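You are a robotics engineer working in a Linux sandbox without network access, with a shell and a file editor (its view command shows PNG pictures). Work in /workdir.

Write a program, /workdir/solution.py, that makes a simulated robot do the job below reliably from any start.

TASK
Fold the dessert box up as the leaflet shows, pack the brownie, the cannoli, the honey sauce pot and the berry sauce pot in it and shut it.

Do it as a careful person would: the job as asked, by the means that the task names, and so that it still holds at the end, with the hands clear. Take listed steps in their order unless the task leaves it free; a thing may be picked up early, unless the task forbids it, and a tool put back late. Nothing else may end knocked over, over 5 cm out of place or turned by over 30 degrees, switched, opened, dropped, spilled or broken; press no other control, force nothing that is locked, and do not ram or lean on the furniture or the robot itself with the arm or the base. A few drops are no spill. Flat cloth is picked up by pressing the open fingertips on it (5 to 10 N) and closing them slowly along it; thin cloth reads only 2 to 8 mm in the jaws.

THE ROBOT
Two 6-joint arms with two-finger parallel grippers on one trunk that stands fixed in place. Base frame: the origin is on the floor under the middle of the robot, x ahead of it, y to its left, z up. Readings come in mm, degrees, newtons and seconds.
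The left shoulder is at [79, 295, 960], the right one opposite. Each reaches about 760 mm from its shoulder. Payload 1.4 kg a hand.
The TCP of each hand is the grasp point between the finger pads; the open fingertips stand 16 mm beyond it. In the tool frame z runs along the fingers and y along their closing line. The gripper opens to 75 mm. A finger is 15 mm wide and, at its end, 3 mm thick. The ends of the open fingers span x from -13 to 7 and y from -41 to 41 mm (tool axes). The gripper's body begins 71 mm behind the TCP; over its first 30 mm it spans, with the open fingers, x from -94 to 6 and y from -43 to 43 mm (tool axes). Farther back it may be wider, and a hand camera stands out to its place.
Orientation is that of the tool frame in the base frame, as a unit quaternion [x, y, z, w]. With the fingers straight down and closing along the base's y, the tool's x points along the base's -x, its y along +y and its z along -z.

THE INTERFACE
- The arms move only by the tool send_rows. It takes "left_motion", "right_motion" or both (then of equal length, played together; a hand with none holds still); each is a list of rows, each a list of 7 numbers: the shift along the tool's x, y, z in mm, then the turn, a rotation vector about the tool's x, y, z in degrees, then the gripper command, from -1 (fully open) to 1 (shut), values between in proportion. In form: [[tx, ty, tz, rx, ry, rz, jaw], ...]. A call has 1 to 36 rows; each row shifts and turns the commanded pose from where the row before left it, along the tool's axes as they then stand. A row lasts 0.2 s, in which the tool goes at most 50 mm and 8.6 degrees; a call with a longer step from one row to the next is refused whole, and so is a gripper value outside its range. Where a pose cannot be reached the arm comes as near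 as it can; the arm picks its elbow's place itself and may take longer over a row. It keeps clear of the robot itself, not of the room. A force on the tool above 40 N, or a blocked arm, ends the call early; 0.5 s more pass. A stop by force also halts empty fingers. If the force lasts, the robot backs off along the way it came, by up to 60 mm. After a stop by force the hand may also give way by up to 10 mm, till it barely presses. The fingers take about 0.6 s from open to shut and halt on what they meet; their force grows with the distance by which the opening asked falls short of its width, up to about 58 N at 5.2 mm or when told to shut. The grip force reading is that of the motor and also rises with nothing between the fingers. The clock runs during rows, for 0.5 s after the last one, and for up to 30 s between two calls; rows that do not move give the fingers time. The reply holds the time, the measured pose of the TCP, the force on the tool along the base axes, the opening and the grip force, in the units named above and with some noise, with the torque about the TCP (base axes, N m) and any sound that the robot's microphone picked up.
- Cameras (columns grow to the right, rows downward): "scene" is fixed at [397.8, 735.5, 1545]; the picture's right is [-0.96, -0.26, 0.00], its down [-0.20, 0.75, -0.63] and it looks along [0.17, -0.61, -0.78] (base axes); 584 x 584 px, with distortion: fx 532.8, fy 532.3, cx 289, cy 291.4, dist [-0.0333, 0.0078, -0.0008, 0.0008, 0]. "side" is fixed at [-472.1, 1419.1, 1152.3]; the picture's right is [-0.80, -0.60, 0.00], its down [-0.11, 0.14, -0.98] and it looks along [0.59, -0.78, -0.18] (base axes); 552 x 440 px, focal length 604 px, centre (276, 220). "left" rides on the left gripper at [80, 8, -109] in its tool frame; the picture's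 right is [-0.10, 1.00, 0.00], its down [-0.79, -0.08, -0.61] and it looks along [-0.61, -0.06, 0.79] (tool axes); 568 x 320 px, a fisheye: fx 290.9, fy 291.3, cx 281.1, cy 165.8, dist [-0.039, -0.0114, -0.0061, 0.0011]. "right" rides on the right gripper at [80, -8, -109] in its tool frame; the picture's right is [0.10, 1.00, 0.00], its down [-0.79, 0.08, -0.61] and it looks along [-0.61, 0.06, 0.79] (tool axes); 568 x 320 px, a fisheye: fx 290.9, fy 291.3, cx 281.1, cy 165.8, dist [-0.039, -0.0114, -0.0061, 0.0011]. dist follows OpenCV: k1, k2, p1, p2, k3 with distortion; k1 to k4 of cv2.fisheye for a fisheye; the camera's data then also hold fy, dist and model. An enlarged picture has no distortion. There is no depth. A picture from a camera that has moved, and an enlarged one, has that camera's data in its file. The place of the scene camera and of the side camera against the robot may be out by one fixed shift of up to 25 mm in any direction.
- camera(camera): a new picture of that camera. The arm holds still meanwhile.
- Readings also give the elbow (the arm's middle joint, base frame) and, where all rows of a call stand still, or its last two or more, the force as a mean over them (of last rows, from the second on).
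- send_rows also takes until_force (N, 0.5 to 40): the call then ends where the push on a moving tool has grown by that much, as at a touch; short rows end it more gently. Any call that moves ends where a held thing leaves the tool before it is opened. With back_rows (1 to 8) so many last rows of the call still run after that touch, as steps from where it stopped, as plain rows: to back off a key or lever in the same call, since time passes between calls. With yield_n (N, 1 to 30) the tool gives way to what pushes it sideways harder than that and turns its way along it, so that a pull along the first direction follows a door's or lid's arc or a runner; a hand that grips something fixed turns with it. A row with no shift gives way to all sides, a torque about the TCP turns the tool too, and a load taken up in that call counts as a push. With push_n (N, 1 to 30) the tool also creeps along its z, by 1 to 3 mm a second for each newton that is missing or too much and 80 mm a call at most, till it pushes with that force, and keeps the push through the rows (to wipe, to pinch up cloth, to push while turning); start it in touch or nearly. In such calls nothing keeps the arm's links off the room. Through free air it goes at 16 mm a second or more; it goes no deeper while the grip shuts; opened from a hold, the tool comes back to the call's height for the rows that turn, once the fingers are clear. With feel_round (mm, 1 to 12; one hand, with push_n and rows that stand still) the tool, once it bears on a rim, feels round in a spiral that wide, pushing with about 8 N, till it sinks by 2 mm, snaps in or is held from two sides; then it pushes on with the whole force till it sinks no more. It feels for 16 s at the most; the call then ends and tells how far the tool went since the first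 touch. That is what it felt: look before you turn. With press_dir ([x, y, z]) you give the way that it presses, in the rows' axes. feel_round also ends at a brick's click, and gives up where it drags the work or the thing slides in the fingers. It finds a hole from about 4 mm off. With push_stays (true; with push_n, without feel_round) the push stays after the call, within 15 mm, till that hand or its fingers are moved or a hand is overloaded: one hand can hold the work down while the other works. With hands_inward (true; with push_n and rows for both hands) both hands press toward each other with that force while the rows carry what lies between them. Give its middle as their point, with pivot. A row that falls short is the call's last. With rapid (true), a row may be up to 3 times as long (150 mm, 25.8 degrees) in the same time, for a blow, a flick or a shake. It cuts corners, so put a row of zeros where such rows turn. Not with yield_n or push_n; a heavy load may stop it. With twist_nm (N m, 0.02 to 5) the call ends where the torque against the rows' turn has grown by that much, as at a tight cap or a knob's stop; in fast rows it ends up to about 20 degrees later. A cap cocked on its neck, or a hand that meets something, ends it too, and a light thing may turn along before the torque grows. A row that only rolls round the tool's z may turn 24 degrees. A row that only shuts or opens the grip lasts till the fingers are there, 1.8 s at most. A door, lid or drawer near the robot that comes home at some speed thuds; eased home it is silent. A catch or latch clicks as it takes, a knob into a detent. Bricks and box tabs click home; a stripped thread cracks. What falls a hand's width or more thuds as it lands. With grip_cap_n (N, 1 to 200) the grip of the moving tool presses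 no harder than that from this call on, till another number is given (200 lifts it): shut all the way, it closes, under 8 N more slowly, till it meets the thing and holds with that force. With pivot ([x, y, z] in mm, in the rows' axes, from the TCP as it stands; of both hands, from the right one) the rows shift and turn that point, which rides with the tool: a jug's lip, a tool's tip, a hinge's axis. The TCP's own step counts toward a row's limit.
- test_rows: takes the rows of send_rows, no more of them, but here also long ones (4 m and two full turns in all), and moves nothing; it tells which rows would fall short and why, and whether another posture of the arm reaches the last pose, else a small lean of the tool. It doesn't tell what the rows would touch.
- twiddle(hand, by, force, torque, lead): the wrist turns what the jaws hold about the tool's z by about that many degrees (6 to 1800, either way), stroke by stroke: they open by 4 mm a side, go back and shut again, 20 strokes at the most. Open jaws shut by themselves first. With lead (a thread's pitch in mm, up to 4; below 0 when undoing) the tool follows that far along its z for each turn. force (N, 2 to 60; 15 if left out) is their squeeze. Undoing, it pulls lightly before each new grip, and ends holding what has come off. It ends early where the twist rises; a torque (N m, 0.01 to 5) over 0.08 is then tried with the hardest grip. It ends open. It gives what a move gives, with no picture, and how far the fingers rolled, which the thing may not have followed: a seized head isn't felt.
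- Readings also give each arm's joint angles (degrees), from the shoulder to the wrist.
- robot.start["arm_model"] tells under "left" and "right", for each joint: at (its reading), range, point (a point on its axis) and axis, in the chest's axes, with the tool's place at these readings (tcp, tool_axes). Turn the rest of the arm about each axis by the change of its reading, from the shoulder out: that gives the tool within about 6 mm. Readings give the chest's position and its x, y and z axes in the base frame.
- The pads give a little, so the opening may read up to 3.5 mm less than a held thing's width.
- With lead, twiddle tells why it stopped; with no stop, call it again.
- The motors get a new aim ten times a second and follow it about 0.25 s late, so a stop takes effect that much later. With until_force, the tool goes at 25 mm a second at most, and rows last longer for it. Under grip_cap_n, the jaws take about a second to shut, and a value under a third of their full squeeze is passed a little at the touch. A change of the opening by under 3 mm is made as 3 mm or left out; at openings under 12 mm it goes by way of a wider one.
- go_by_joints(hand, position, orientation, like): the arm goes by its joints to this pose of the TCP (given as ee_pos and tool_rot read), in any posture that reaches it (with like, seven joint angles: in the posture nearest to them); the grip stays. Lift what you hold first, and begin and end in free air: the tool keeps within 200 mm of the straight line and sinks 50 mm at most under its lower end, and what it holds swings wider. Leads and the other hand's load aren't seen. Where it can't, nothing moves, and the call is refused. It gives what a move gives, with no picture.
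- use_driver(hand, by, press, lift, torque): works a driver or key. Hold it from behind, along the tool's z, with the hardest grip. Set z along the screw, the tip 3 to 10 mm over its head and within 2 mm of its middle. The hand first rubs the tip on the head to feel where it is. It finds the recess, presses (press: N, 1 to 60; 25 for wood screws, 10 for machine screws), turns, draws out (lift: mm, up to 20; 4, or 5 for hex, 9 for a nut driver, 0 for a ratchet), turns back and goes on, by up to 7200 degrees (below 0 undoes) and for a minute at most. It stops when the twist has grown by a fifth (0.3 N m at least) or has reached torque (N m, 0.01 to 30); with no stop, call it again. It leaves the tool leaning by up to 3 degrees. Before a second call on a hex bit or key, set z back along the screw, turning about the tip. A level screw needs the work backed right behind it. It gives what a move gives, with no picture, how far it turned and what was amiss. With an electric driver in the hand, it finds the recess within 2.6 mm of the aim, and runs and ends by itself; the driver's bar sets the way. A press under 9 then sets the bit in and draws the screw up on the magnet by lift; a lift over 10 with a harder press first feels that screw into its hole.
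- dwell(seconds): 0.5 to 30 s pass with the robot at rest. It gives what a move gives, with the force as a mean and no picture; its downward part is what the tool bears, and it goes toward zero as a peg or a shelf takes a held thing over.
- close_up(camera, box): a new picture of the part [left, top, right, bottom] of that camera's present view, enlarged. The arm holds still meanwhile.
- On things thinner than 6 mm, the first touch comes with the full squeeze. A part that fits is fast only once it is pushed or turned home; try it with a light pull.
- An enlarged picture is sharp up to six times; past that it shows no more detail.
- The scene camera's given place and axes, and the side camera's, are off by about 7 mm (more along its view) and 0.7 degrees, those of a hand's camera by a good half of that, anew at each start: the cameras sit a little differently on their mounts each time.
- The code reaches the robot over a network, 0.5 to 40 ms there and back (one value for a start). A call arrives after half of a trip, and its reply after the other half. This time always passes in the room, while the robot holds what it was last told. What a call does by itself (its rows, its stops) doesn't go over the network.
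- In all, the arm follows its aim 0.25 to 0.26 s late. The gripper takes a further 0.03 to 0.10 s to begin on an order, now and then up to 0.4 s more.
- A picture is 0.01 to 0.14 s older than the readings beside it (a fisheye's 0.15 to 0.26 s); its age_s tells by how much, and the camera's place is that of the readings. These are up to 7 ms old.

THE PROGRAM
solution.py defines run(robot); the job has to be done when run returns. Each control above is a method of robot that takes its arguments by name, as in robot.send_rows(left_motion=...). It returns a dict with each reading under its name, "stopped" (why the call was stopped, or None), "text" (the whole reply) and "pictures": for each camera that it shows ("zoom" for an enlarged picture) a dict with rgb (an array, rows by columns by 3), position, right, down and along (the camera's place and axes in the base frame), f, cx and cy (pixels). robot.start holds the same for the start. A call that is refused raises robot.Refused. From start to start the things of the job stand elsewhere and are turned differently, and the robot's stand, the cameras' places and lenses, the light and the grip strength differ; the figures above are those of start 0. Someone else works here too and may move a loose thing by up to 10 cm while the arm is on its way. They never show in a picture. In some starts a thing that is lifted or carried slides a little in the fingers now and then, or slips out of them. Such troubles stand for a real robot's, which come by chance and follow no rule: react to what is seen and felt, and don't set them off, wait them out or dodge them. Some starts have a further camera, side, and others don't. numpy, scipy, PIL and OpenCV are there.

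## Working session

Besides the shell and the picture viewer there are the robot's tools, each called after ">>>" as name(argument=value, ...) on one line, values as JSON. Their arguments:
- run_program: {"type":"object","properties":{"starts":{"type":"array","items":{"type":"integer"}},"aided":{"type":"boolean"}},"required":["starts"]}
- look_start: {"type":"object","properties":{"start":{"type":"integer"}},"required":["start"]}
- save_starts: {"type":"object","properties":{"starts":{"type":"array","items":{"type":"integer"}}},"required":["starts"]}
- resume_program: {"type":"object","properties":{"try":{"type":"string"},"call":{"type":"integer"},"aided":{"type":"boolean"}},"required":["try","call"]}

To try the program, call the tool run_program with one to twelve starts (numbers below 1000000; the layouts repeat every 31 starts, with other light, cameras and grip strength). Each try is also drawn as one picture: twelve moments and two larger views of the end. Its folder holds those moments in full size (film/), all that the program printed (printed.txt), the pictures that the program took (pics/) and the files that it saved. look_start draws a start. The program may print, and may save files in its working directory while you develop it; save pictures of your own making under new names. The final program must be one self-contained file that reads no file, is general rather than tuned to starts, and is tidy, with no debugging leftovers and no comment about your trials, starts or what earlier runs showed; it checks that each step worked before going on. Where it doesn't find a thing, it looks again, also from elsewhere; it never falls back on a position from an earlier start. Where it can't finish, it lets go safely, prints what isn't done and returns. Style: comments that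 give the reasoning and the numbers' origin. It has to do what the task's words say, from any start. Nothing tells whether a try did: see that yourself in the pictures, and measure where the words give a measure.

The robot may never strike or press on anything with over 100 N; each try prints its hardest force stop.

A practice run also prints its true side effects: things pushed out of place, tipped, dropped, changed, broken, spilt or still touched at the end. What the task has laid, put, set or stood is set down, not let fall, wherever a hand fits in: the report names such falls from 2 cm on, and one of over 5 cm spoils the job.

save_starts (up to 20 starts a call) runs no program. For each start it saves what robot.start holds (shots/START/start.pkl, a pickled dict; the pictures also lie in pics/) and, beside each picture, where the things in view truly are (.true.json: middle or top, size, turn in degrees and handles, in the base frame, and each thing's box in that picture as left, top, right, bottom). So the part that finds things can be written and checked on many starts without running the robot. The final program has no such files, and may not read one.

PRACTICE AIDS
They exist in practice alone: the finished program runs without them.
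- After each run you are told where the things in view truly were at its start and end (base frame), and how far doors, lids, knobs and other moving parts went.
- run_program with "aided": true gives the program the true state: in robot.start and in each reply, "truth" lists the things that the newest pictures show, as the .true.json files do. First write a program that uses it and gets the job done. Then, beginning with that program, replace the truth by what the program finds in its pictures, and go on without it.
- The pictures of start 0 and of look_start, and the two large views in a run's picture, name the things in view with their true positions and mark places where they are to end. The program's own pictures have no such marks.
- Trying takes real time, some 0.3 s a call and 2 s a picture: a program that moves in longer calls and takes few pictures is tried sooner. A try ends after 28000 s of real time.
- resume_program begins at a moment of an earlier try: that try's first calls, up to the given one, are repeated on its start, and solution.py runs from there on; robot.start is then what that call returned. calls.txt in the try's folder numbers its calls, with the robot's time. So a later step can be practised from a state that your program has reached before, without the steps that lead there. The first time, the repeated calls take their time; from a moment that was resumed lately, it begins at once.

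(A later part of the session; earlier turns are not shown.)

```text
truly, parts that move: dessert box right front ear turns from 90 (shut) to 0 (open) degrees: -0 at the start, -0 to 153.1 on the way, 89.6 at the end; dessert box right outer wall turns from 90 (shut) to 0 (open) degrees: 0 at the start, -0.1 to 90.4 on the way, 89.6 at the end; dessert box front wall turns from 90 (shut) to 0 (open) degrees: 0 at the start, 0 to 92.1 on the way, 89.4 at the end; dessert box right wall top turns from 90 (shut) to 0 (open) degrees: 0 at the start, -0.4 to 93.3 on the way, 90.5 at the end; dessert box right inner wall turns from 90 (shut) to 0 (open) degrees: 0 at the start, 0 to 114.3 on the way, 88.9 at the end; dessert box right back ear turns from 90 (shut) to 0 (open) degrees: 0 at the start, -78.6 to 162 on the way, 89.6 at the end; dessert box back wall turns from 90 (shut) to 0 (open) degrees: -0 at the start, -0 to 162.4 on the way, 90.6 at the end; dessert box left front ear turns from 90 (shut) to 0 (open) degrees: -0 at the start, -0 to 172 on the way, 89.6 at the end
trying again: stopped in row 4 (left hand): the force on the tool passed its limit at 40 N (the readings are from after the stop); the commanded pose is now the measured one
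trying again: stopped in row 5 (left hand): the force on the tool passed its limit at 40 N (the readings are from after the stop); the commanded pose is now the measured one
trying again: out of reach
trying again: out of reach
trying again: out of reach
trying again: stopped in row 6 (right hand): the held thing left the tool; the commanded pose is now the measured one
The box is folded, packed and shut.

start 181: the program ran to its end; ended at 1020 s after 558 calls; force stops 0; side effects: none; picture: runs/077_start181/film.png
truly, at the start (base frame, mm): dessert box middle [432.0, 316.0, 741.0], turned -118.0 degrees; brownie middle [526.0, -97.0, 762.0], turned -110.0 degrees; dessert box inside top [435.0, 314.0, 743.0], turned -118.0 degrees; cannoli middle [602.0, -103.0, 763.0], turned -98.0 degrees; honey sauce pot middle [460.0, -47.0, 762.0], turned -102.0 degrees; berry sauce pot middle [385.0, -87.0, 762.0], turned -102.0 degrees; dessert box right inner wall middle [334.0, 133.0, 741.0], turned to 0.0 degrees (shut 90.0, open 0.0); dessert box right wall top middle [351.0, 164.0, 741.0], turned to 0.0 degrees (shut 90.0, open 0.0); dessert box right front ear middle [287.0, 247.0, 741.0], turned to -0.0 degrees (shut 90.0, open 0.0); dessert box right outer wall middle [368.0, 196.0, 741.0], turned to 0.0 degrees (shut 90.0, open 0.0); dessert box right back ear middle [455.0, 158.0, 741.0], turned to 0.0 degrees (shut 90.0, open 0.0); dessert box front wall middle [347.0, 361.0, 741.0], turned to 0.0 degrees (shut 90.0, open 0.0); dessert box back wall middle [517.0, 271.0, 741.0], turned to -0.0 degrees (shut 90.0, open 0.0); dessert box right lid wing middle [547.0, 123.0, 741.0], turned to 0.0 degrees (shut 90.0, open 0.0); dessert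 box lid middle [601.0, 226.0, 741.0], turned to -0.0 degrees (shut 90.0, open 0.0); dessert board middle [494.0, -80.0, 746.0], turned -102.0 degrees
truly, at the end (base frame, mm): dessert box middle [426.0, 194.0, 741.0], turned -113.0 degrees; brownie middle [472.0, 229.0, 753.0], turned 162.0 degrees; dessert box inside top [430.0, 193.0, 743.0], turned -113.0 degrees; cannoli middle [458.0, 151.0, 754.0], turned -110.0 degrees; honey sauce pot middle [423.0, 242.0, 753.0], turned -156.0 degrees; berry sauce pot middle [403.0, 172.0, 753.0], turned -155.0 degrees; dessert box left front ear middle [433.0, 300.0, 773.0], turned to 89.6 degrees (shut 90.0, open 0.0); dessert box left wall top middle [465.0, 286.0, 806.0], turned to 92.7 degrees (shut 90.0, open 0.0); dessert box front wall middle [367.0, 220.0, 774.0], turned to 89.4 degrees (shut 90.0, open 0.0); dessert box tuck flap middle [370.0, 218.0, 773.0], turned to 88.1 degrees (shut 90.0, open 0.0); dessert box left outer wall middle [467.0, 290.0, 774.0], turned to 89.6 degrees (shut 90.0, open 0.0); dessert box left lid wing middle [461.0, 274.0, 780.0], turned to 102.2 degrees (shut 90.0, open 0.0); dessert box left inner wall middle [464.0, 283.0, 774.0], turned to 86.7 degrees (shut 90.0, open 0.0); dessert box lid middle [427.0, 194.0, 804.0], turned to 91.5 degrees (shut 90.0, open 0.0); dessert box left back ear middle [497.0, 273.0, 772.0], turned to 89.6 degrees (shut 90.0, open 0.0); dessert box right front ear middle [354.0, 116.0, 773.0], turned to 89.6 degrees (shut 90.0, open 0.0)
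truly, parts that move: dessert box right inner wall turns from 90 (shut) to 0 (open) degrees: 0 at the start, -0.1 to 116 on the way, 89.9 at the end; dessert box right wall top turns from 90 (shut) to 0 (open) degrees: 0 at the start, -0.4 to 92.4 on the way, 89.5 at the end; dessert box right front ear turns from 90 (shut) to 0 (open) degrees: -0 at the start, -0 to 157.5 on the way, 89.6 at the end; dessert box right outer wall turns from 90 (shut) to 0 (open) degrees: 0 at the start, -0.5 to 90.5 on the way, 89.6 at the end; dessert box right back ear turns from 90 (shut) to 0 (open) degrees: 0 at the start, -78.1 to 159.5 on the way, 89.6 at the end; dessert box front wall turns from 90 (shut) to 0 (open) degrees: 0 at the start, 0 to 112.8 on the way, 89.4 at the end; dessert box back wall turns from 90 (shut) to 0 (open) degrees: -0 at the start, -0.1 to 162.2 on the way, 90.6 at the end; dessert box right lid wing turns from 90 (shut) to 0 (open) degrees: 0 at the start, 0 to 172 on the way, 102.1 at the end
The box is folded, packed and shut.

start 182: the program ran to its end; ended at 896 s after 526 calls; force stops 0; side effects: none; picture: runs/077_start182/film.png
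truly, at the start (base frame, mm): dessert box middle [420.0, 181.0, 741.0], turned -68.0 degrees; brownie middle [467.0, -232.0, 762.0], turned -111.0 degrees; dessert box inside top [424.0, 183.0, 743.0], turned -68.0 degrees; cannoli middle [542.0, -239.0, 763.0], turned -99.0 degrees; honey sauce pot middle [401.0, -181.0, 762.0], turned -103.0 degrees; berry sauce pot middle [326.0, -220.0, 762.0], turned -103.0 degrees; dessert board middle [435.0, -214.0, 746.0], turned -103.0 degrees; dessert box front wall middle [331.0, 145.0, 741.0], turned to 0.0 degrees (shut 90.0, open 0.0); dessert box right front ear middle [381.0, 26.0, 741.0], turned to -0.0 degrees (shut 90.0, open 0.0); dessert box right inner wall middle [499.0, -11.0, 741.0], turned to 0.0 degrees (shut 90.0, open 0.0); dessert box right wall top middle [486.0, 22.0, 741.0], turned to 0.0 degrees (shut 90.0, open 0.0); dessert box left front ear middle [284.0, 264.0, 741.0], turned to -0.0 degrees (shut 90.0, open 0.0); dessert box right outer wall middle [472.0, 55.0, 741.0], turned to 0.0 degrees (shut 90.0, open 0.0); dessert box left outer wall middle [369.0, 307.0, 741.0], turned to 0.0 degrees (shut 90.0, open 0.0); dessert box back wall middle [510.0, 218.0, 741.0], turned to -0.0 degrees (shut 90.0, open 0.0); dessert box left wall top middle [355.0, 340.0, 741.0], turned to 0.0 degrees (shut 90.0, open 0.0)
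truly, at the end (base frame, mm): dessert box middle [437.0, 122.0, 741.0], turned -114.0 degrees; brownie middle [483.0, 142.0, 753.0], turned 157.0 degrees; dessert box inside top [441.0, 120.0, 743.0], turned -114.0 degrees; cannoli middle [455.0, 76.0, 754.0], turned -113.0 degrees; honey sauce pot middle [430.0, 162.0, 753.0], turned -146.0 degrees; berry sauce pot middle [404.0, 96.0, 753.0], turned -171.0 degrees; dessert box left front ear middle [445.0, 228.0, 773.0], turned to 89.6 degrees (shut 90.0, open 0.0); dessert board middle [435.0, -214.0, 746.0], turned -103.0 degrees; dessert box left wall top middle [477.0, 214.0, 806.0], turned to 92.7 degrees (shut 90.0, open 0.0); dessert box left outer wall middle [479.0, 217.0, 774.0], turned to 89.6 degrees (shut 90.0, open 0.0); dessert box left inner wall middle [476.0, 210.0, 774.0], turned to 86.6 degrees (shut 90.0, open 0.0); dessert box left lid wing middle [473.0, 201.0, 780.0], turned to 102.3 degrees (shut 90.0, open 0.0); dessert box front wall middle [378.0, 147.0, 774.0], turned to 89.4 degrees (shut 90.0, open 0.0); dessert box tuck flap middle [381.0, 146.0, 773.0], turned to 88.1 degrees (shut 90.0, open 0.0); dessert box left back ear middle [509.0, 200.0, 772.0], turned to 89.6 degrees (shut 90.0, open 0.0); dessert box lid middle [438.0, 121.0, 804.0], turned to 91.5 degrees (shut 90.0, open 0.0)
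truly, parts that move: dessert box front wall turns from 90 (shut) to 0 (open) degrees: 0 at the start, 0 to 111.4 on the way, 89.4 at the end; dessert box right front ear turns from 90 (shut) to 0 (open) degrees: -0 at the start, -0 to 143.9 on the way, 89.6 at the end; dessert box right inner wall turns from 90 (shut) to 0 (open) degrees: 0 at the start, 0 to 112.6 on the way, 87.7 at the end; dessert box right wall top turns from 90 (shut) to 0 (open) degrees: 0 at the start, -0.3 to 93.9 on the way, 91.7 at the end; dessert box left front ear turns from 90 (shut) to 0 (open) degrees: -0 at the start, -3.6 to 172 on the way, 89.6 at the end; dessert box right outer wall turns from 90 (shut) to 0 (open) degrees: 0 at the start, -0.1 to 90.4 on the way, 89.6 at the end; dessert box left outer wall turns from 90 (shut) to 0 (open) degrees: 0 at the start, -2 to 90.7 on the way, 89.6 at the end; dessert box back wall turns from 90 (shut) to 0 (open) degrees: -0 at the start, -0.1 to 162.4 on the way, 90.6 at the end
The box is folded, packed and shut.

start 183: the program ran to its end; ended at 1067 s after 611 calls; force stops 0; side effects: none; picture: runs/077_start183/film.png
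truly, at the start (base frame, mm): dessert box middle [427.0, 243.0, 741.0], turned -117.0 degrees; brownie middle [516.0, -93.0, 762.0], turned -97.0 degrees; dessert box inside top [431.0, 241.0, 743.0], turned -117.0 degrees; cannoli middle [591.0, -82.0, 763.0], turned -85.0 degrees; honey sauce pot middle [441.0, -60.0, 762.0], turned -89.0 degrees; berry sauce pot middle [376.0, -116.0, 762.0], turned -89.0 degrees; dessert box right outer wall middle [365.0, 122.0, 741.0], turned to 0.0 degrees (shut 90.0, open 0.0); dessert box right front ear middle [284.0, 171.0, 741.0], turned to -0.0 degrees (shut 90.0, open 0.0); dessert box right wall top middle [349.0, 90.0, 741.0], turned to 0.0 degrees (shut 90.0, open 0.0); dessert box right inner wall middle [333.0, 58.0, 741.0], turned to 0.0 degrees (shut 90.0, open 0.0); dessert box front wall middle [342.0, 286.0, 741.0], turned to 0.0 degrees (shut 90.0, open 0.0); dessert box right back ear middle [454.0, 85.0, 741.0], turned to 0.0 degrees (shut 90.0, open 0.0); dessert box back wall middle [513.0, 199.0, 741.0], turned to -0.0 degrees (shut 90.0, open 0.0); dessert box right lid wing middle [546.0, 51.0, 741.0], turned to 0.0 degrees (shut 90.0, open 0.0); dessert box left front ear middle [401.0, 401.0, 741.0], turned to -0.0 degrees (shut 90.0, open 0.0); dessert box left outer wall middle [489.0, 364.0, 741.0], turned to 0.0 degrees (shut 90.0, open 0.0)
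truly, at the end (base frame, mm): dessert box middle [418.0, 178.0, 741.0], turned -115.0 degrees; brownie middle [469.0, 200.0, 753.0], turned 155.0 degrees; dessert box inside top [422.0, 177.0, 743.0], turned -115.0 degrees; cannoli middle [434.0, 116.0, 754.0], turned -117.0 degrees; honey sauce pot middle [413.0, 224.0, 753.0], turned -147.0 degrees; berry sauce pot middle [392.0, 157.0, 753.0], turned -144.0 degrees; dessert box left front ear middle [428.0, 284.0, 773.0], turned to 89.6 degrees (shut 90.0, open 0.0); dessert box left wall top middle [460.0, 269.0, 806.0], turned to 93.1 degrees (shut 90.0, open 0.0); dessert box front wall middle [360.0, 205.0, 774.0], turned to 89.2 degrees (shut 90.0, open 0.0); dessert box tuck flap middle [362.0, 204.0, 773.0], turned to 88.7 degrees (shut 90.0, open 0.0); dessert box left outer wall middle [462.0, 272.0, 774.0], turned to 89.6 degrees (shut 90.0, open 0.0); dessert box left lid wing middle [455.0, 257.0, 780.0], turned to 102.2 degrees (shut 90.0, open 0.0); dessert box left inner wall middle [459.0, 266.0, 774.0], turned to 86.3 degrees (shut 90.0, open 0.0); dessert box lid middle [418.0, 178.0, 804.0], turned to 91.0 degrees (shut 90.0, open 0.0); dessert box left back ear middle [492.0, 254.0, 772.0], turned to 89.6 degrees (shut 90.0, open 0.0); dessert box right front ear middle [344.0, 102.0, 773.0], turned to 89.6 degrees (shut 90.0, open 0.0)
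truly, parts that move: dessert box right outer wall turns from 90 (shut) to 0 (open) degrees: 0 at the start, -0.1 to 90.4 on the way, 89.6 at the end; dessert box right front ear turns from 90 (shut) to 0 (open) degrees: -0 at the start, -0 to 152.7 on the way, 89.6 at the end; dessert box right wall top turns from 90 (shut) to 0 (open) degrees: 0 at the start, -0.3 to 94 on the way, 91.7 at the end; dessert box right inner wall turns from 90 (shut) to 0 (open) degrees: 0 at the start, 0 to 111.5 on the way, 87.6 at the end; dessert box front wall turns from 90 (shut) to 0 (open) degrees: 0 at the start, 0 to 109.4 on the way, 89.2 at the end; dessert box right back ear turns from 90 (shut) to 0 (open) degrees: 0 at the start, -78.8 to 155.6 on the way, 89.6 at the end; dessert box back wall turns from 90 (shut) to 0 (open) degrees: -0 at the start, -0.1 to 162.5 on the way, 91.2 at the end; dessert box right lid wing turns from 90 (shut) to 0 (open) degrees: 0 at the start, 0 to 172 on the way, 102.2 at the end
trying again: the jaws are 33 mm wide on the brownie
The box is folded, packed and shut.

start 184: the program ran to its end; ended at 990 s after 567 calls; force stops 0; side effects: db cannoli broken; picture: runs/077_start184/film.png
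truly, at the start (base frame, mm): dessert box middle [421.0, 152.0, 741.0], turned -109.0 degrees; brownie middle [524.0, -163.0, 762.0], turned -93.0 degrees; dessert box inside top [425.0, 151.0, 743.0], turned -109.0 degrees; cannoli middle [597.0, -146.0, 763.0], turned -81.0 degrees; honey sauce pot middle [446.0, -135.0, 762.0], turned -85.0 degrees; berry sauce pot middle [386.0, -196.0, 762.0], turned -85.0 degrees; dessert box front wall middle [330.0, 184.0, 741.0], turned to 0.0 degrees (shut 90.0, open 0.0); dessert board middle [488.0, -156.0, 746.0], turned -85.0 degrees; dessert box right front ear middle [289.0, 62.0, 741.0], turned to -0.0 degrees (shut 90.0, open 0.0); dessert box right inner wall middle [354.0, -44.0, 741.0], turned to 0.0 degrees (shut 90.0, open 0.0); dessert box right outer wall middle [377.0, 24.0, 741.0], turned to 0.0 degrees (shut 90.0, open 0.0); dessert box right wall top middle [365.0, -10.0, 741.0], turned to 0.0 degrees (shut 90.0, open 0.0); dessert box left front ear middle [373.0, 305.0, 741.0], turned to -0.0 degrees (shut 90.0, open 0.0); dessert box right back ear middle [469.0, 0.0, 741.0], turned to 0.0 degrees (shut 90.0, open 0.0); dessert box back wall middle [512.0, 121.0, 741.0], turned to -0.0 degrees (shut 90.0, open 0.0); dessert box left outer wall middle [465.0, 281.0, 741.0], turned to 0.0 degrees (shut 90.0, open 0.0)
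truly, at the end (base frame, mm): dessert box middle [406.0, 123.0, 741.0], turned -107.0 degrees; brownie middle [445.0, 154.0, 753.0], turned -105.0 degrees; dessert box inside top [410.0, 122.0, 743.0], turned -107.0 degrees; cannoli middle [427.0, 75.0, 753.0], turned -104.0 degrees; honey sauce pot middle [389.0, 169.0, 753.0], turned -122.0 degrees; berry sauce pot middle [380.0, 95.0, 753.0], turned -118.0 degrees; dessert box left front ear middle [401.0, 229.0, 773.0], turned to 89.6 degrees (shut 90.0, open 0.0); dessert box left wall top middle [435.0, 219.0, 806.0], turned to 92.2 degrees (shut 90.0, open 0.0); dessert box left outer wall middle [436.0, 222.0, 774.0], turned to 89.6 degrees (shut 90.0, open 0.0); dessert box left inner wall middle [434.0, 215.0, 774.0], turned to 87.1 degrees (shut 90.0, open 0.0); dessert box left lid wing middle [431.0, 206.0, 780.0], turned to 102.2 degrees (shut 90.0, open 0.0); dessert box left back ear middle [468.0, 209.0, 772.0], turned to 89.6 degrees (shut 90.0, open 0.0); dessert box front wall middle [344.0, 141.0, 774.0], turned to 89.3 degrees (shut 90.0, open 0.0); dessert box tuck flap middle [347.0, 140.0, 773.0], turned to 88.1 degrees (shut 90.0, open 0.0); dessert box lid middle [407.0, 122.0, 804.0], turned to 91.4 degrees (shut 90.0, open 0.0); dessert board middle [488.0, -156.0, 746.0], turned -85.0 degrees
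truly, parts that move: dessert box front wall turns from 90 (shut) to 0 (open) degrees: 0 at the start, 0 to 114.9 on the way, 89.3 at the end; dessert box right front ear turns from 90 (shut) to 0 (open) degrees: -0 at the start, -0 to 140.6 on the way, 89.6 at the end; dessert box right inner wall turns from 90 (shut) to 0 (open) degrees: 0 at the start, 0 to 111.7 on the way, 88.4 at the end; dessert box right outer wall turns from 90 (shut) to 0 (open) degrees: 0 at the start, -1.5 to 90.4 on the way, 89.6 at the end; dessert box right wall top turns from 90 (shut) to 0 (open) degrees: 0 at the start, -0.1 to 98.3 on the way, 91 at the end; dessert box left front ear turns from 90 (shut) to 0 (open) degrees: -0 at the start, -2.9 to 144.5 on the way, 89.6 at the end; dessert box right back ear turns from 90 (shut) to 0 (open) degrees: 0 at the start, -77.3 to 157.5 on the way, 89.6 at the end; dessert box back wall turns from 90 (shut) to 0 (open) degrees: -0 at the start, -0.1 to 162 on the way, 90.6 at the end
trying again: the finger has slipped off the edge of the card
trying again: the finger has slipped off the edge of the card
trying again: the jaws are 0 mm wide on the cannoli
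The box is folded, packed and shut.

start 185: the program ran to its end; ended at 1020 s after 621 calls; force stops 0; side effects: none; picture: runs/077_start185/film.png
truly, at the start (base frame, mm): dessert box middle [384.0, 224.0, 741.0], turned -98.0 degrees; brownie middle [481.0, -116.0, 762.0], turned -101.0 degrees; dessert box inside top [388.0, 224.0, 743.0], turned -98.0 degrees; cannoli middle [556.0, -109.0, 763.0], turned -89.0 degrees; honey sauce pot middle [408.0, -77.0, 762.0], turned -93.0 degrees; berry sauce pot middle [340.0, -129.0, 762.0], turned -93.0 degrees; dessert box right outer wall middle [364.0, 90.0, 741.0], turned to 0.0 degrees (shut 90.0, open 0.0); dessert box right front ear middle [271.0, 111.0, 741.0], turned to -0.0 degrees (shut 90.0, open 0.0); dessert box right wall top middle [359.0, 54.0, 741.0], turned to 0.0 degrees (shut 90.0, open 0.0); dessert box front wall middle [289.0, 239.0, 741.0], turned to 0.0 degrees (shut 90.0, open 0.0); dessert box right back ear middle [459.0, 83.0, 741.0], turned to 0.0 degrees (shut 90.0, open 0.0); dessert box back wall middle [479.0, 210.0, 741.0], turned to -0.0 degrees (shut 90.0, open 0.0); dessert box right inner wall middle [353.0, 20.0, 741.0], turned to 0.0 degrees (shut 90.0, open 0.0); dessert box left outer wall middle [404.0, 359.0, 741.0], turned to 0.0 degrees (shut 90.0, open 0.0); dessert box right lid wing middle [557.0, 81.0, 741.0], turned to 0.0 degrees (shut 90.0, open 0.0); dessert box left front ear middle [308.0, 366.0, 741.0], turned to -0.0 degrees (shut 90.0, open 0.0)
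truly, at the end (base frame, mm): dessert box middle [420.0, 158.0, 741.0], turned -116.0 degrees; brownie middle [463.0, 185.0, 753.0], turned 158.0 degrees; dessert box inside top [424.0, 157.0, 743.0], turned -116.0 degrees; cannoli middle [441.0, 113.0, 754.0], turned -113.0 degrees; honey sauce pot middle [411.0, 202.0, 753.0], turned -150.0 degrees; berry sauce pot middle [390.0, 135.0, 753.0], turned -148.0 degrees; dessert box left front ear middle [433.0, 264.0, 773.0], turned to 89.6 degrees (shut 90.0, open 0.0); dessert box left wall top middle [465.0, 248.0, 806.0], turned to 92.8 degrees (shut 90.0, open 0.0); dessert box front wall middle [363.0, 187.0, 774.0], turned to 89.3 degrees (shut 90.0, open 0.0); dessert box tuck flap middle [365.0, 186.0, 773.0], turned to 88.1 degrees (shut 90.0, open 0.0); dessert box left outer wall middle [466.0, 251.0, 774.0], turned to 89.6 degrees (shut 90.0, open 0.0); dessert box left lid wing middle [459.0, 236.0, 780.0], turned to 102.3 degrees (shut 90.0, open 0.0); dessert box left inner wall middle [463.0, 245.0, 774.0], turned to 86.5 degrees (shut 90.0, open 0.0); dessert box lid middle [421.0, 158.0, 804.0], turned to 91.5 degrees (shut 90.0, open 0.0); dessert box left back ear middle [496.0, 233.0, 772.0], turned to 89.6 degrees (shut 90.0, open 0.0); dessert box right front ear middle [344.0, 84.0, 773.0], turned to 89.6 degrees (shut 90.0, open 0.0)
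truly, parts that move: dessert box right outer wall turns from 90 (shut) to 0 (open) degrees: 0 at the start, -0.1 to 90.5 on the way, 89.6 at the end; dessert box right front ear turns from 90 (shut) to 0 (open) degrees: -0 at the start, -0 to 147.4 on the way, 89.6 at the end; dessert box right wall top turns from 90 (shut) to 0 (open) degrees: 0 at the start, -0.4 to 92.4 on the way, 89.8 at the end; dessert box front wall turns from 90 (shut) to 0 (open) degrees: 0 at the start, 0 to 114.5 on the way, 89.3 at the end; dessert box right back ear turns from 90 (shut) to 0 (open) degrees: 0 at the start, -77.4 to 161.5 on the way, 89.6 at the end; dessert box back wall turns from 90 (shut) to 0 (open) degrees: -0 at the start, -0.1 to 162 on the way, 90.6 at the end; dessert box right inner wall turns from 90 (shut) to 0 (open) degrees: 0 at the start, 0 to 118 on the way, 89.5 at the end; dessert box left outer wall turns from 90 (shut) to 0 (open) degrees: 0 at the start, -0.1 to 90.4 on the way, 89.6 at the end
trying again: the finger has slipped off the edge of the card
The box is folded, packed and shut.

start 186: the program ran to its end; ended at 1066 s after 604 calls; force stops 0; side effects: none; picture: runs/077_start186/film.png
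truly, at the start (base frame, mm): dessert box middle [483.0, 254.0, 741.0], turned -81.0 degrees; brownie middle [569.0, -122.0, 762.0], turned -110.0 degrees; dessert box inside top [487.0, 254.0, 743.0], turned -81.0 degrees; cannoli middle [645.0, -127.0, 763.0], turned -98.0 degrees; honey sauce pot middle [503.0, -72.0, 762.0], turned -102.0 degrees; berry sauce pot middle [428.0, -113.0, 762.0], turned -102.0 degrees; dessert box front wall middle [388.0, 238.0, 741.0], turned to 0.0 degrees (shut 90.0, open 0.0); dessert box right front ear middle [410.0, 111.0, 741.0], turned to -0.0 degrees (shut 90.0, open 0.0); dessert box left front ear middle [369.0, 365.0, 741.0], turned to -0.0 degrees (shut 90.0, open 0.0); dessert box right outer wall middle [505.0, 120.0, 741.0], turned to 0.0 degrees (shut 90.0, open 0.0); dessert box left outer wall middle [461.0, 388.0, 741.0], turned to 0.0 degrees (shut 90.0, open 0.0); dessert box right wall top middle [511.0, 84.0, 741.0], turned to 0.0 degrees (shut 90.0, open 0.0); dessert box left wall top middle [456.0, 423.0, 741.0], turned to 0.0 degrees (shut 90.0, open 0.0); dessert box right inner wall middle [517.0, 49.0, 741.0], turned to 0.0 degrees (shut 90.0, open 0.0); dessert box back wall middle [579.0, 269.0, 741.0], turned to -0.0 degrees (shut 90.0, open 0.0); dessert box left inner wall middle [450.0, 458.0, 741.0], turned to 0.0 degrees (shut 90.0, open 0.0)
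truly, at the end (base frame, mm): dessert box middle [435.0, 175.0, 741.0], turned -117.0 degrees; brownie middle [490.0, 204.0, 753.0], turned 156.0 degrees; dessert box inside top [439.0, 173.0, 743.0], turned -117.0 degrees; cannoli middle [462.0, 130.0, 754.0], turned -112.0 degrees; honey sauce pot middle [436.0, 221.0, 753.0], turned -154.0 degrees; berry sauce pot middle [410.0, 151.0, 753.0], turned -151.0 degrees; dessert box left front ear middle [449.0, 280.0, 773.0], turned to 89.6 degrees (shut 90.0, open 0.0); dessert box left wall top middle [481.0, 264.0, 806.0], turned to 93.6 degrees (shut 90.0, open 0.0); dessert box front wall middle [378.0, 204.0, 774.0], turned to 89.3 degrees (shut 90.0, open 0.0); dessert box tuck flap middle [381.0, 202.0, 773.0], turned to 88.1 degrees (shut 90.0, open 0.0); dessert box left outer wall middle [482.0, 267.0, 774.0], turned to 89.6 degrees (shut 90.0, open 0.0); dessert box left lid wing middle [475.0, 252.0, 780.0], turned to 102.3 degrees (shut 90.0, open 0.0); dessert box left inner wall middle [479.0, 260.0, 774.0], turned to 85.8 degrees (shut 90.0, open 0.0); dessert box lid middle [436.0, 174.0, 804.0], turned to 91.5 degrees (shut 90.0, open 0.0); dessert box left back ear middle [512.0, 248.0, 772.0], turned to 89.6 degrees (shut 90.0, open 0.0); dessert box right front ear middle [358.0, 102.0, 773.0], turned to 89.6 degrees (shut 90.0, open 0.0)
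truly, parts that move: dessert box front wall turns from 90 (shut) to 0 (open) degrees: 0 at the start, 0 to 114.8 on the way, 89.3 at the end; dessert box right front ear turns from 90 (shut) to 0 (open) degrees: -0 at the start, -0 to 146.6 on the way, 89.6 at the end; dessert box left front ear turns from 90 (shut) to 0 (open) degrees: -0 at the start, -0 to 143.7 on the way, 89.6 at the end; dessert box right outer wall turns from 90 (shut) to 0 (open) degrees: 0 at the start, -0.8 to 90.4 on the way, 89.6 at the end; dessert box left outer wall turns from 90 (shut) to 0 (open) degrees: 0 at the start, -0.1 to 90.4 on the way, 89.6 at the end; dessert box right wall top turns from 90 (shut) to 0 (open) degrees: 0 at the start, -0.2 to 93.5 on the way, 91 at the end; dessert box left wall top turns from 90 (shut) to 0 (open) degrees: 0 at the start, -0.1 to 98.7 on the way, 93.6 at the end; dessert box right inner wall turns from 90 (shut) to 0 (open) degrees: 0 at the start, 0 to 116.3 on the way, 88.3 at the end
trying again: the finger has slipped off the edge of the card
trying again: the finger has slipped off the edge of the card
The box is folded, packed and shut.

start 187: the program ran to its end; ended at 929 s after 550 calls; force stops 1, the hardest at 40 N; side effects: none; picture: runs/077_start187/film.png
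truly, at the start (base frame, mm): dessert box middle [357.0, 296.0, 741.0], turned -77.0 degrees; brownie middle [434.0, -118.0, 762.0], turned -102.0 degrees; dessert box inside top [361.0, 297.0, 743.0], turned -77.0 degrees; cannoli middle [510.0, -113.0, 763.0], turned -90.0 degrees; honey sauce pot middle [361.0, -78.0, 762.0], turned -94.0 degrees; berry sauce pot middle [293.0, -129.0, 762.0], turned -94.0 degrees; dessert board middle [400.0, -106.0, 746.0], turned -94.0 degrees; dessert box right front ear middle [293.0, 150.0, 741.0], turned to -0.0 degrees (shut 90.0, open 0.0); dessert box front wall middle [263.0, 275.0, 741.0], turned to 0.0 degrees (shut 90.0, open 0.0); dessert box right inner wall middle [403.0, 94.0, 741.0], turned to 0.0 degrees (shut 90.0, open 0.0); dessert box right outer wall middle [387.0, 164.0, 741.0], turned to 0.0 degrees (shut 90.0, open 0.0); dessert box right wall top middle [395.0, 129.0, 741.0], turned to 0.0 degrees (shut 90.0, open 0.0); dessert box right back ear middle [478.0, 192.0, 741.0], turned to 0.0 degrees (shut 90.0, open 0.0); dessert box left front ear middle [236.0, 401.0, 741.0], turned to -0.0 degrees (shut 90.0, open 0.0); dessert box back wall middle [452.0, 318.0, 741.0], turned to -0.0 degrees (shut 90.0, open 0.0); dessert box left outer wall middle [327.0, 429.0, 741.0], turned to 0.0 degrees (shut 90.0, open 0.0)
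truly, at the end (base frame, mm): dessert box middle [431.0, 157.0, 741.0], turned -115.0 degrees; brownie middle [480.0, 187.0, 753.0], turned 160.0 degrees; dessert box inside top [435.0, 155.0, 743.0], turned -115.0 degrees; cannoli middle [457.0, 113.0, 754.0], turned -110.0 degrees; honey sauce pot middle [428.0, 198.0, 753.0], turned -151.0 degrees; berry sauce pot middle [403.0, 129.0, 753.0], turned 180.0 degrees; dessert box left front ear middle [440.0, 263.0, 773.0], turned to 89.6 degrees (shut 90.0, open 0.0); dessert box left wall top middle [473.0, 248.0, 806.0], turned to 93.6 degrees (shut 90.0, open 0.0); dessert box front wall middle [372.0, 184.0, 774.0], turned to 89.3 degrees (shut 90.0, open 0.0); dessert box left outer wall middle [474.0, 251.0, 774.0], turned to 89.6 degrees (shut 90.0, open 0.0); dessert box tuck flap middle [375.0, 182.0, 773.0], turned to 88.1 degrees (shut 90.0, open 0.0); dessert box left lid wing middle [468.0, 236.0, 780.0], turned to 102.4 degrees (shut 90.0, open 0.0); dessert box left inner wall middle [471.0, 245.0, 774.0], turned to 85.8 degrees (shut 90.0, open 0.0); dessert box lid middle [432.0, 157.0, 804.0], turned to 91.5 degrees (shut 90.0, open 0.0); dessert box left back ear middle [504.0, 233.0, 772.0], turned to 89.6 degrees (shut 90.0, open 0.0); dessert box right front ear middle [357.0, 81.0, 773.0], turned to 89.6 degrees (shut 90.0, open 0.0)
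truly, parts that move: dessert box right front ear turns from 90 (shut) to 0 (open) degrees: -0 at the start, -0 to 152.3 on the way, 89.6 at the end; dessert box front wall turns from 90 (shut) to 0 (open) degrees: 0 at the start, 0 to 118.3 on the way, 89.3 at the end; dessert box right inner wall turns from 90 (shut) to 0 (open) degrees: 0 at the start, 0 to 112.2 on the way, 87.5 at the end; dessert box right outer wall turns from 90 (shut) to 0 (open) degrees: 0 at the start, -0.1 to 90.4 on the way, 89.6 at the end; dessert box right wall top turns from 90 (shut) to 0 (open) degrees: 0 at the start, -0.3 to 94 on the way, 91.8 at the end; dessert box right back ear turns from 90 (shut) to 0 (open) degrees: 0 at the start, -77 to 160.9 on the way, 89.6 at the end; dessert box left front ear turns from 90 (shut) to 0 (open) degrees: -0 at the start, -0 to 142.9 on the way, 89.6 at the end; dessert box back wall turns from 90 (shut) to 0 (open) degrees: -0 at the start, -0 to 161.9 on the way, 90.6 at the end
trying again: stopped in row 4 (left hand): the force on the tool passed its limit at 40 N (the readings are from after the stop); the commanded pose is now the measured one
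The box is folded, packed and shut.

start 188: the program ran to its end; ended at 918 s after 520 calls; force stops 0; side effects: none; picture: runs/077_start188/film.png
truly, at the start (base frame, mm): dessert box middle [376.0, 270.0, 741.0], turned -54.0 degrees; brownie middle [468.0, -131.0, 762.0], turned -89.0 degrees; dessert box inside top [379.0, 273.0, 743.0], turned -54.0 degrees; cannoli middle [541.0, -110.0, 763.0], turned -77.0 degrees; honey sauce pot middle [389.0, -107.0, 762.0], turned -81.0 degrees; berry sauce pot middle [333.0, -171.0, 762.0], turned -81.0 degrees; dessert box right front ear middle [373.0, 110.0, 741.0], turned to -0.0 degrees (shut 90.0, open 0.0); dessert box front wall middle [298.0, 214.0, 741.0], turned to 0.0 degrees (shut 90.0, open 0.0); dessert box right outer wall middle [455.0, 160.0, 741.0], turned to 0.0 degrees (shut 90.0, open 0.0); dessert box right wall top middle [476.0, 131.0, 741.0], turned to 0.0 degrees (shut 90.0, open 0.0); dessert box right inner wall middle [497.0, 102.0, 741.0], turned to 0.0 degrees (shut 90.0, open 0.0); dessert box right back ear middle [528.0, 221.0, 741.0], turned to 0.0 degrees (shut 90.0, open 0.0); dessert box back wall middle [455.0, 327.0, 741.0], turned to -0.0 degrees (shut 90.0, open 0.0); dessert box left front ear middle [224.0, 320.0, 741.0], turned to -0.0 degrees (shut 90.0, open 0.0); dessert box left outer wall middle [297.0, 381.0, 741.0], turned to 0.0 degrees (shut 90.0, open 0.0); dessert box left wall top middle [276.0, 410.0, 741.0], turned to 0.0 degrees (shut 90.0, open 0.0)
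truly, at the end (base frame, mm): dessert box middle [430.0, 137.0, 741.0], turned -113.0 degrees; brownie middle [468.0, 162.0, 753.0], turned 159.0 degrees; dessert box inside top [433.0, 135.0, 743.0], turned -113.0 degrees; cannoli middle [449.0, 95.0, 754.0], turned -113.0 degrees; honey sauce pot middle [421.0, 187.0, 753.0], turned -139.0 degrees; berry sauce pot middle [397.0, 114.0, 753.0], turned -160.0 degrees; dessert box left front ear middle [436.0, 243.0, 773.0], turned to 89.6 degrees (shut 90.0, open 0.0); dessert box left wall top middle [469.0, 229.0, 806.0], turned to 93.7 degrees (shut 90.0, open 0.0); dessert box left outer wall middle [470.0, 232.0, 774.0], turned to 89.6 degrees (shut 90.0, open 0.0); dessert box left inner wall middle [467.0, 225.0, 774.0], turned to 85.6 degrees (shut 90.0, open 0.0); dessert box left lid wing middle [464.0, 216.0, 780.0], turned to 102.3 degrees (shut 90.0, open 0.0); dessert box front wall middle [370.0, 162.0, 774.0], turned to 89.3 degrees (shut 90.0, open 0.0); dessert box tuck flap middle [373.0, 161.0, 773.0], turned to 88.1 degrees (shut 90.0, open 0.0); dessert box left back ear middle [501.0, 215.0, 772.0], turned to 89.6 degrees (shut 90.0, open 0.0); dessert box lid middle [431.0, 136.0, 804.0], turned to 91.5 degrees (shut 90.0, open 0.0); dessert board middle [432.0, -126.0, 746.0], turned -81.0 degrees
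truly, parts that move: dessert box right front ear turns from 90 (shut) to 0 (open) degrees: -0 at the start, -0 to 143.7 on the way, 89.6 at the end; dessert box front wall turns from 90 (shut) to 0 (open) degrees: 0 at the start, 0 to 114.5 on the way, 89.3 at the end; dessert box right outer wall turns from 90 (shut) to 0 (open) degrees: 0 at the start, -0.3 to 90.4 on the way, 89.6 at the end; dessert box right wall top turns from 90 (shut) to 0 (open) degrees: 0 at the start, -0.3 to 98.1 on the way, 91.2 at the end; dessert box right inner wall turns from 90 (shut) to 0 (open) degrees: 0 at the start, 0 to 113.2 on the way, 88.1 at the end; dessert box right back ear turns from 90 (shut) to 0 (open) degrees: 0 at the start, -78.7 to 158.3 on the way, 89.6 at the end; dessert box back wall turns from 90 (shut) to 0 (open) degrees: -0 at the start, -0 to 162.4 on the way, 90.6 at the end; dessert box left front ear turns from 90 (shut) to 0 (open) degrees: -0 at the start, -1.8 to 144.1 on the way, 89.6 at the end
The box is folded, packed and shut.

start 189: the program ran to its end; ended at 878 s after 534 calls; force stops 0; side effects: none; picture: runs/077_start189/film.png
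truly, at the start (base frame, mm): dessert box middle [330.0, 202.0, 741.0], turned -60.0 degrees; brownie middle [364.0, -189.0, 762.0], turned 47.0 degrees; dessert box inside top [333.0, 204.0, 743.0], turned -60.0 degrees; cannoli middle [297.0, -154.0, 763.0], turned 59.0 degrees; honey sauce pot middle [405.0, -261.0, 762.0], turned 55.0 degrees; berry sauce pot middle [490.0, -253.0, 762.0], turned 55.0 degrees; dessert box right front ear middle [311.0, 43.0, 741.0], turned to -0.0 degrees (shut 90.0, open 0.0); dessert box right outer wall middle [397.0, 84.0, 741.0], turned to 0.0 degrees (shut 90.0, open 0.0); dessert box front wall middle [246.0, 154.0, 741.0], turned to 0.0 degrees (shut 90.0, open 0.0); dessert box right wall top middle [415.0, 53.0, 741.0], turned to 0.0 degrees (shut 90.0, open 0.0); dessert box right inner wall middle [433.0, 22.0, 741.0], turned to 0.0 degrees (shut 90.0, open 0.0); dessert box right back ear middle [476.0, 138.0, 741.0], turned to 0.0 degrees (shut 90.0, open 0.0); dessert box back wall middle [414.0, 250.0, 741.0], turned to -0.0 degrees (shut 90.0, open 0.0); dessert box left front ear middle [183.0, 266.0, 741.0], turned to -0.0 degrees (shut 90.0, open 0.0); dessert box left outer wall middle [262.0, 320.0, 741.0], turned to 0.0 degrees (shut 90.0, open 0.0); dessert box right lid wing middle [555.0, 197.0, 741.0], turned to 0.0 degrees (shut 90.0, open 0.0)
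truly, at the end (base frame, mm): dessert box middle [413.0, 117.0, 741.0], turned -113.0 degrees; brownie middle [459.0, 143.0, 753.0], turned 69.0 degrees; dessert box inside top [417.0, 116.0, 743.0], turned -113.0 degrees; cannoli middle [434.0, 79.0, 754.0], turned 69.0 degrees; honey sauce pot middle [406.0, 157.0, 753.0], turned 26.0 degrees; berry sauce pot middle [384.0, 96.0, 753.0], turned 26.0 degrees; dessert box left front ear middle [420.0, 223.0, 773.0], turned to 89.6 degrees (shut 90.0, open 0.0); dessert board middle [387.0, -217.0, 746.0], turned 55.0 degrees; dessert box left wall top middle [452.0, 210.0, 806.0], turned to 92.5 degrees (shut 90.0, open 0.0); dessert box left outer wall middle [454.0, 213.0, 774.0], turned to 89.6 degrees (shut 90.0, open 0.0); dessert box left inner wall middle [451.0, 206.0, 774.0], turned to 86.8 degrees (shut 90.0, open 0.0); dessert box left lid wing middle [448.0, 197.0, 780.0], turned to 102.3 degrees (shut 90.0, open 0.0); dessert box front wall middle [354.0, 143.0, 774.0], turned to 89.4 degrees (shut 90.0, open 0.0); dessert box tuck flap middle [357.0, 141.0, 773.0], turned to 88.1 degrees (shut 90.0, open 0.0); dessert box left back ear middle [485.0, 196.0, 772.0], turned to 89.6 degrees (shut 90.0, open 0.0); dessert box lid middle [414.0, 117.0, 804.0], turned to 91.5 degrees (shut 90.0, open 0.0)
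truly, parts that move: dessert box right front ear turns from 90 (shut) to 0 (open) degrees: -0 at the start, -0 to 142 on the way, 89.6 at the end; dessert box right outer wall turns from 90 (shut) to 0 (open) degrees: 0 at the start, -0.1 to 90.4 on the way, 89.6 at the end; dessert box front wall turns from 90 (shut) to 0 (open) degrees: 0 at the start, 0 to 115.1 on the way, 89.4 at the end; dessert box right wall top turns from 90 (shut) to 0 (open) degrees: 0 at the start, -0.4 to 92.9 on the way, 90.4 at the end; dessert box right inner wall turns from 90 (shut) to 0 (open) degrees: 0 at the start, 0 to 117.7 on the way, 89 at the end; dessert box right back ear turns from 90 (shut) to 0 (open) degrees: 0 at the start, -78.2 to 162.9 on the way, 89.6 at the end; dessert box back wall turns from 90 (shut) to 0 (open) degrees: -0 at the start, -0.1 to 162.3 on the way, 90.6 at the end; dessert box left front ear turns from 90 (shut) to 0 (open) degrees: -0 at the start, -1 to 172 on the way, 89.6 at the end
trying again: the finger has slipped off the edge of the card
The box is folded, packed and shut.
```

```bash
cd /workdir; grep -n -i "grip_cap" runs/077_start184/calls.txt | cut -c1-200; ls runs/077_start184/pics | grep "right.png" | tr '\n' ' '; ls runs/077_start184 runs/077_start184/film; head -c 600 runs/077_start184/calls.txt
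```

```text
000_right.png 002_right.png 006_right.png 009_right.png 011_right.png 034_right.png 036_right.png 039_right.png 223_right.png 240_right.png 375_right.png 377_right.png 381_right.png 383_right.png 403_right.png 406_right.png 421_right.png 423_right.png 425_right.png 429_right.png 431_right.png 454_right.png 456_right.png 480_right.png 482_right.png 574_right.png runs/077_start184:
calls.txt
film
film.png
pics
printed.txt
solution.py

runs/077_start184/film:
00_0s.png
01_40s.png
02_67s.png
03_106s.png
04_158s.png
05_256s.png
06_319s.png
07_445s.png
08_617s.png
09_801s.png
10_889s.png
11_990s.png
1 0.0 s camera
2 0.1 s camera
3 2.6 s send_rows
4 2.6 s camera
5 7.1 s send_rows
6 7.1 s camera
7 11.0 s send_rows
8 11.1 s camera
9 14.2 s send_rows
10 14.2 s camera
11 19.4 s send_rows
12 22.3 s send_rows
13 22.3 s camera
14 26.1 s send_rows
15 26.1 s camera
16 28.7 s send_rows
17 28.7 s camera
18 31.7 s send_rows
19 31.7 s camera
20 34.7 s send_rows
21 34.7 s camera
22 40.3 s send_rows
23 40.3 s camera
24 44.1 s send_rows
25 44.1 s close_up
26 44.2 s close_up
27 48.9 s send_rows
28 48.9 s camera
29 50.7 s send_rows
30 50.7 s camera
31 55.5 s send_rows
32 55.5 s camera
33 60.1 s send_rows
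34
```

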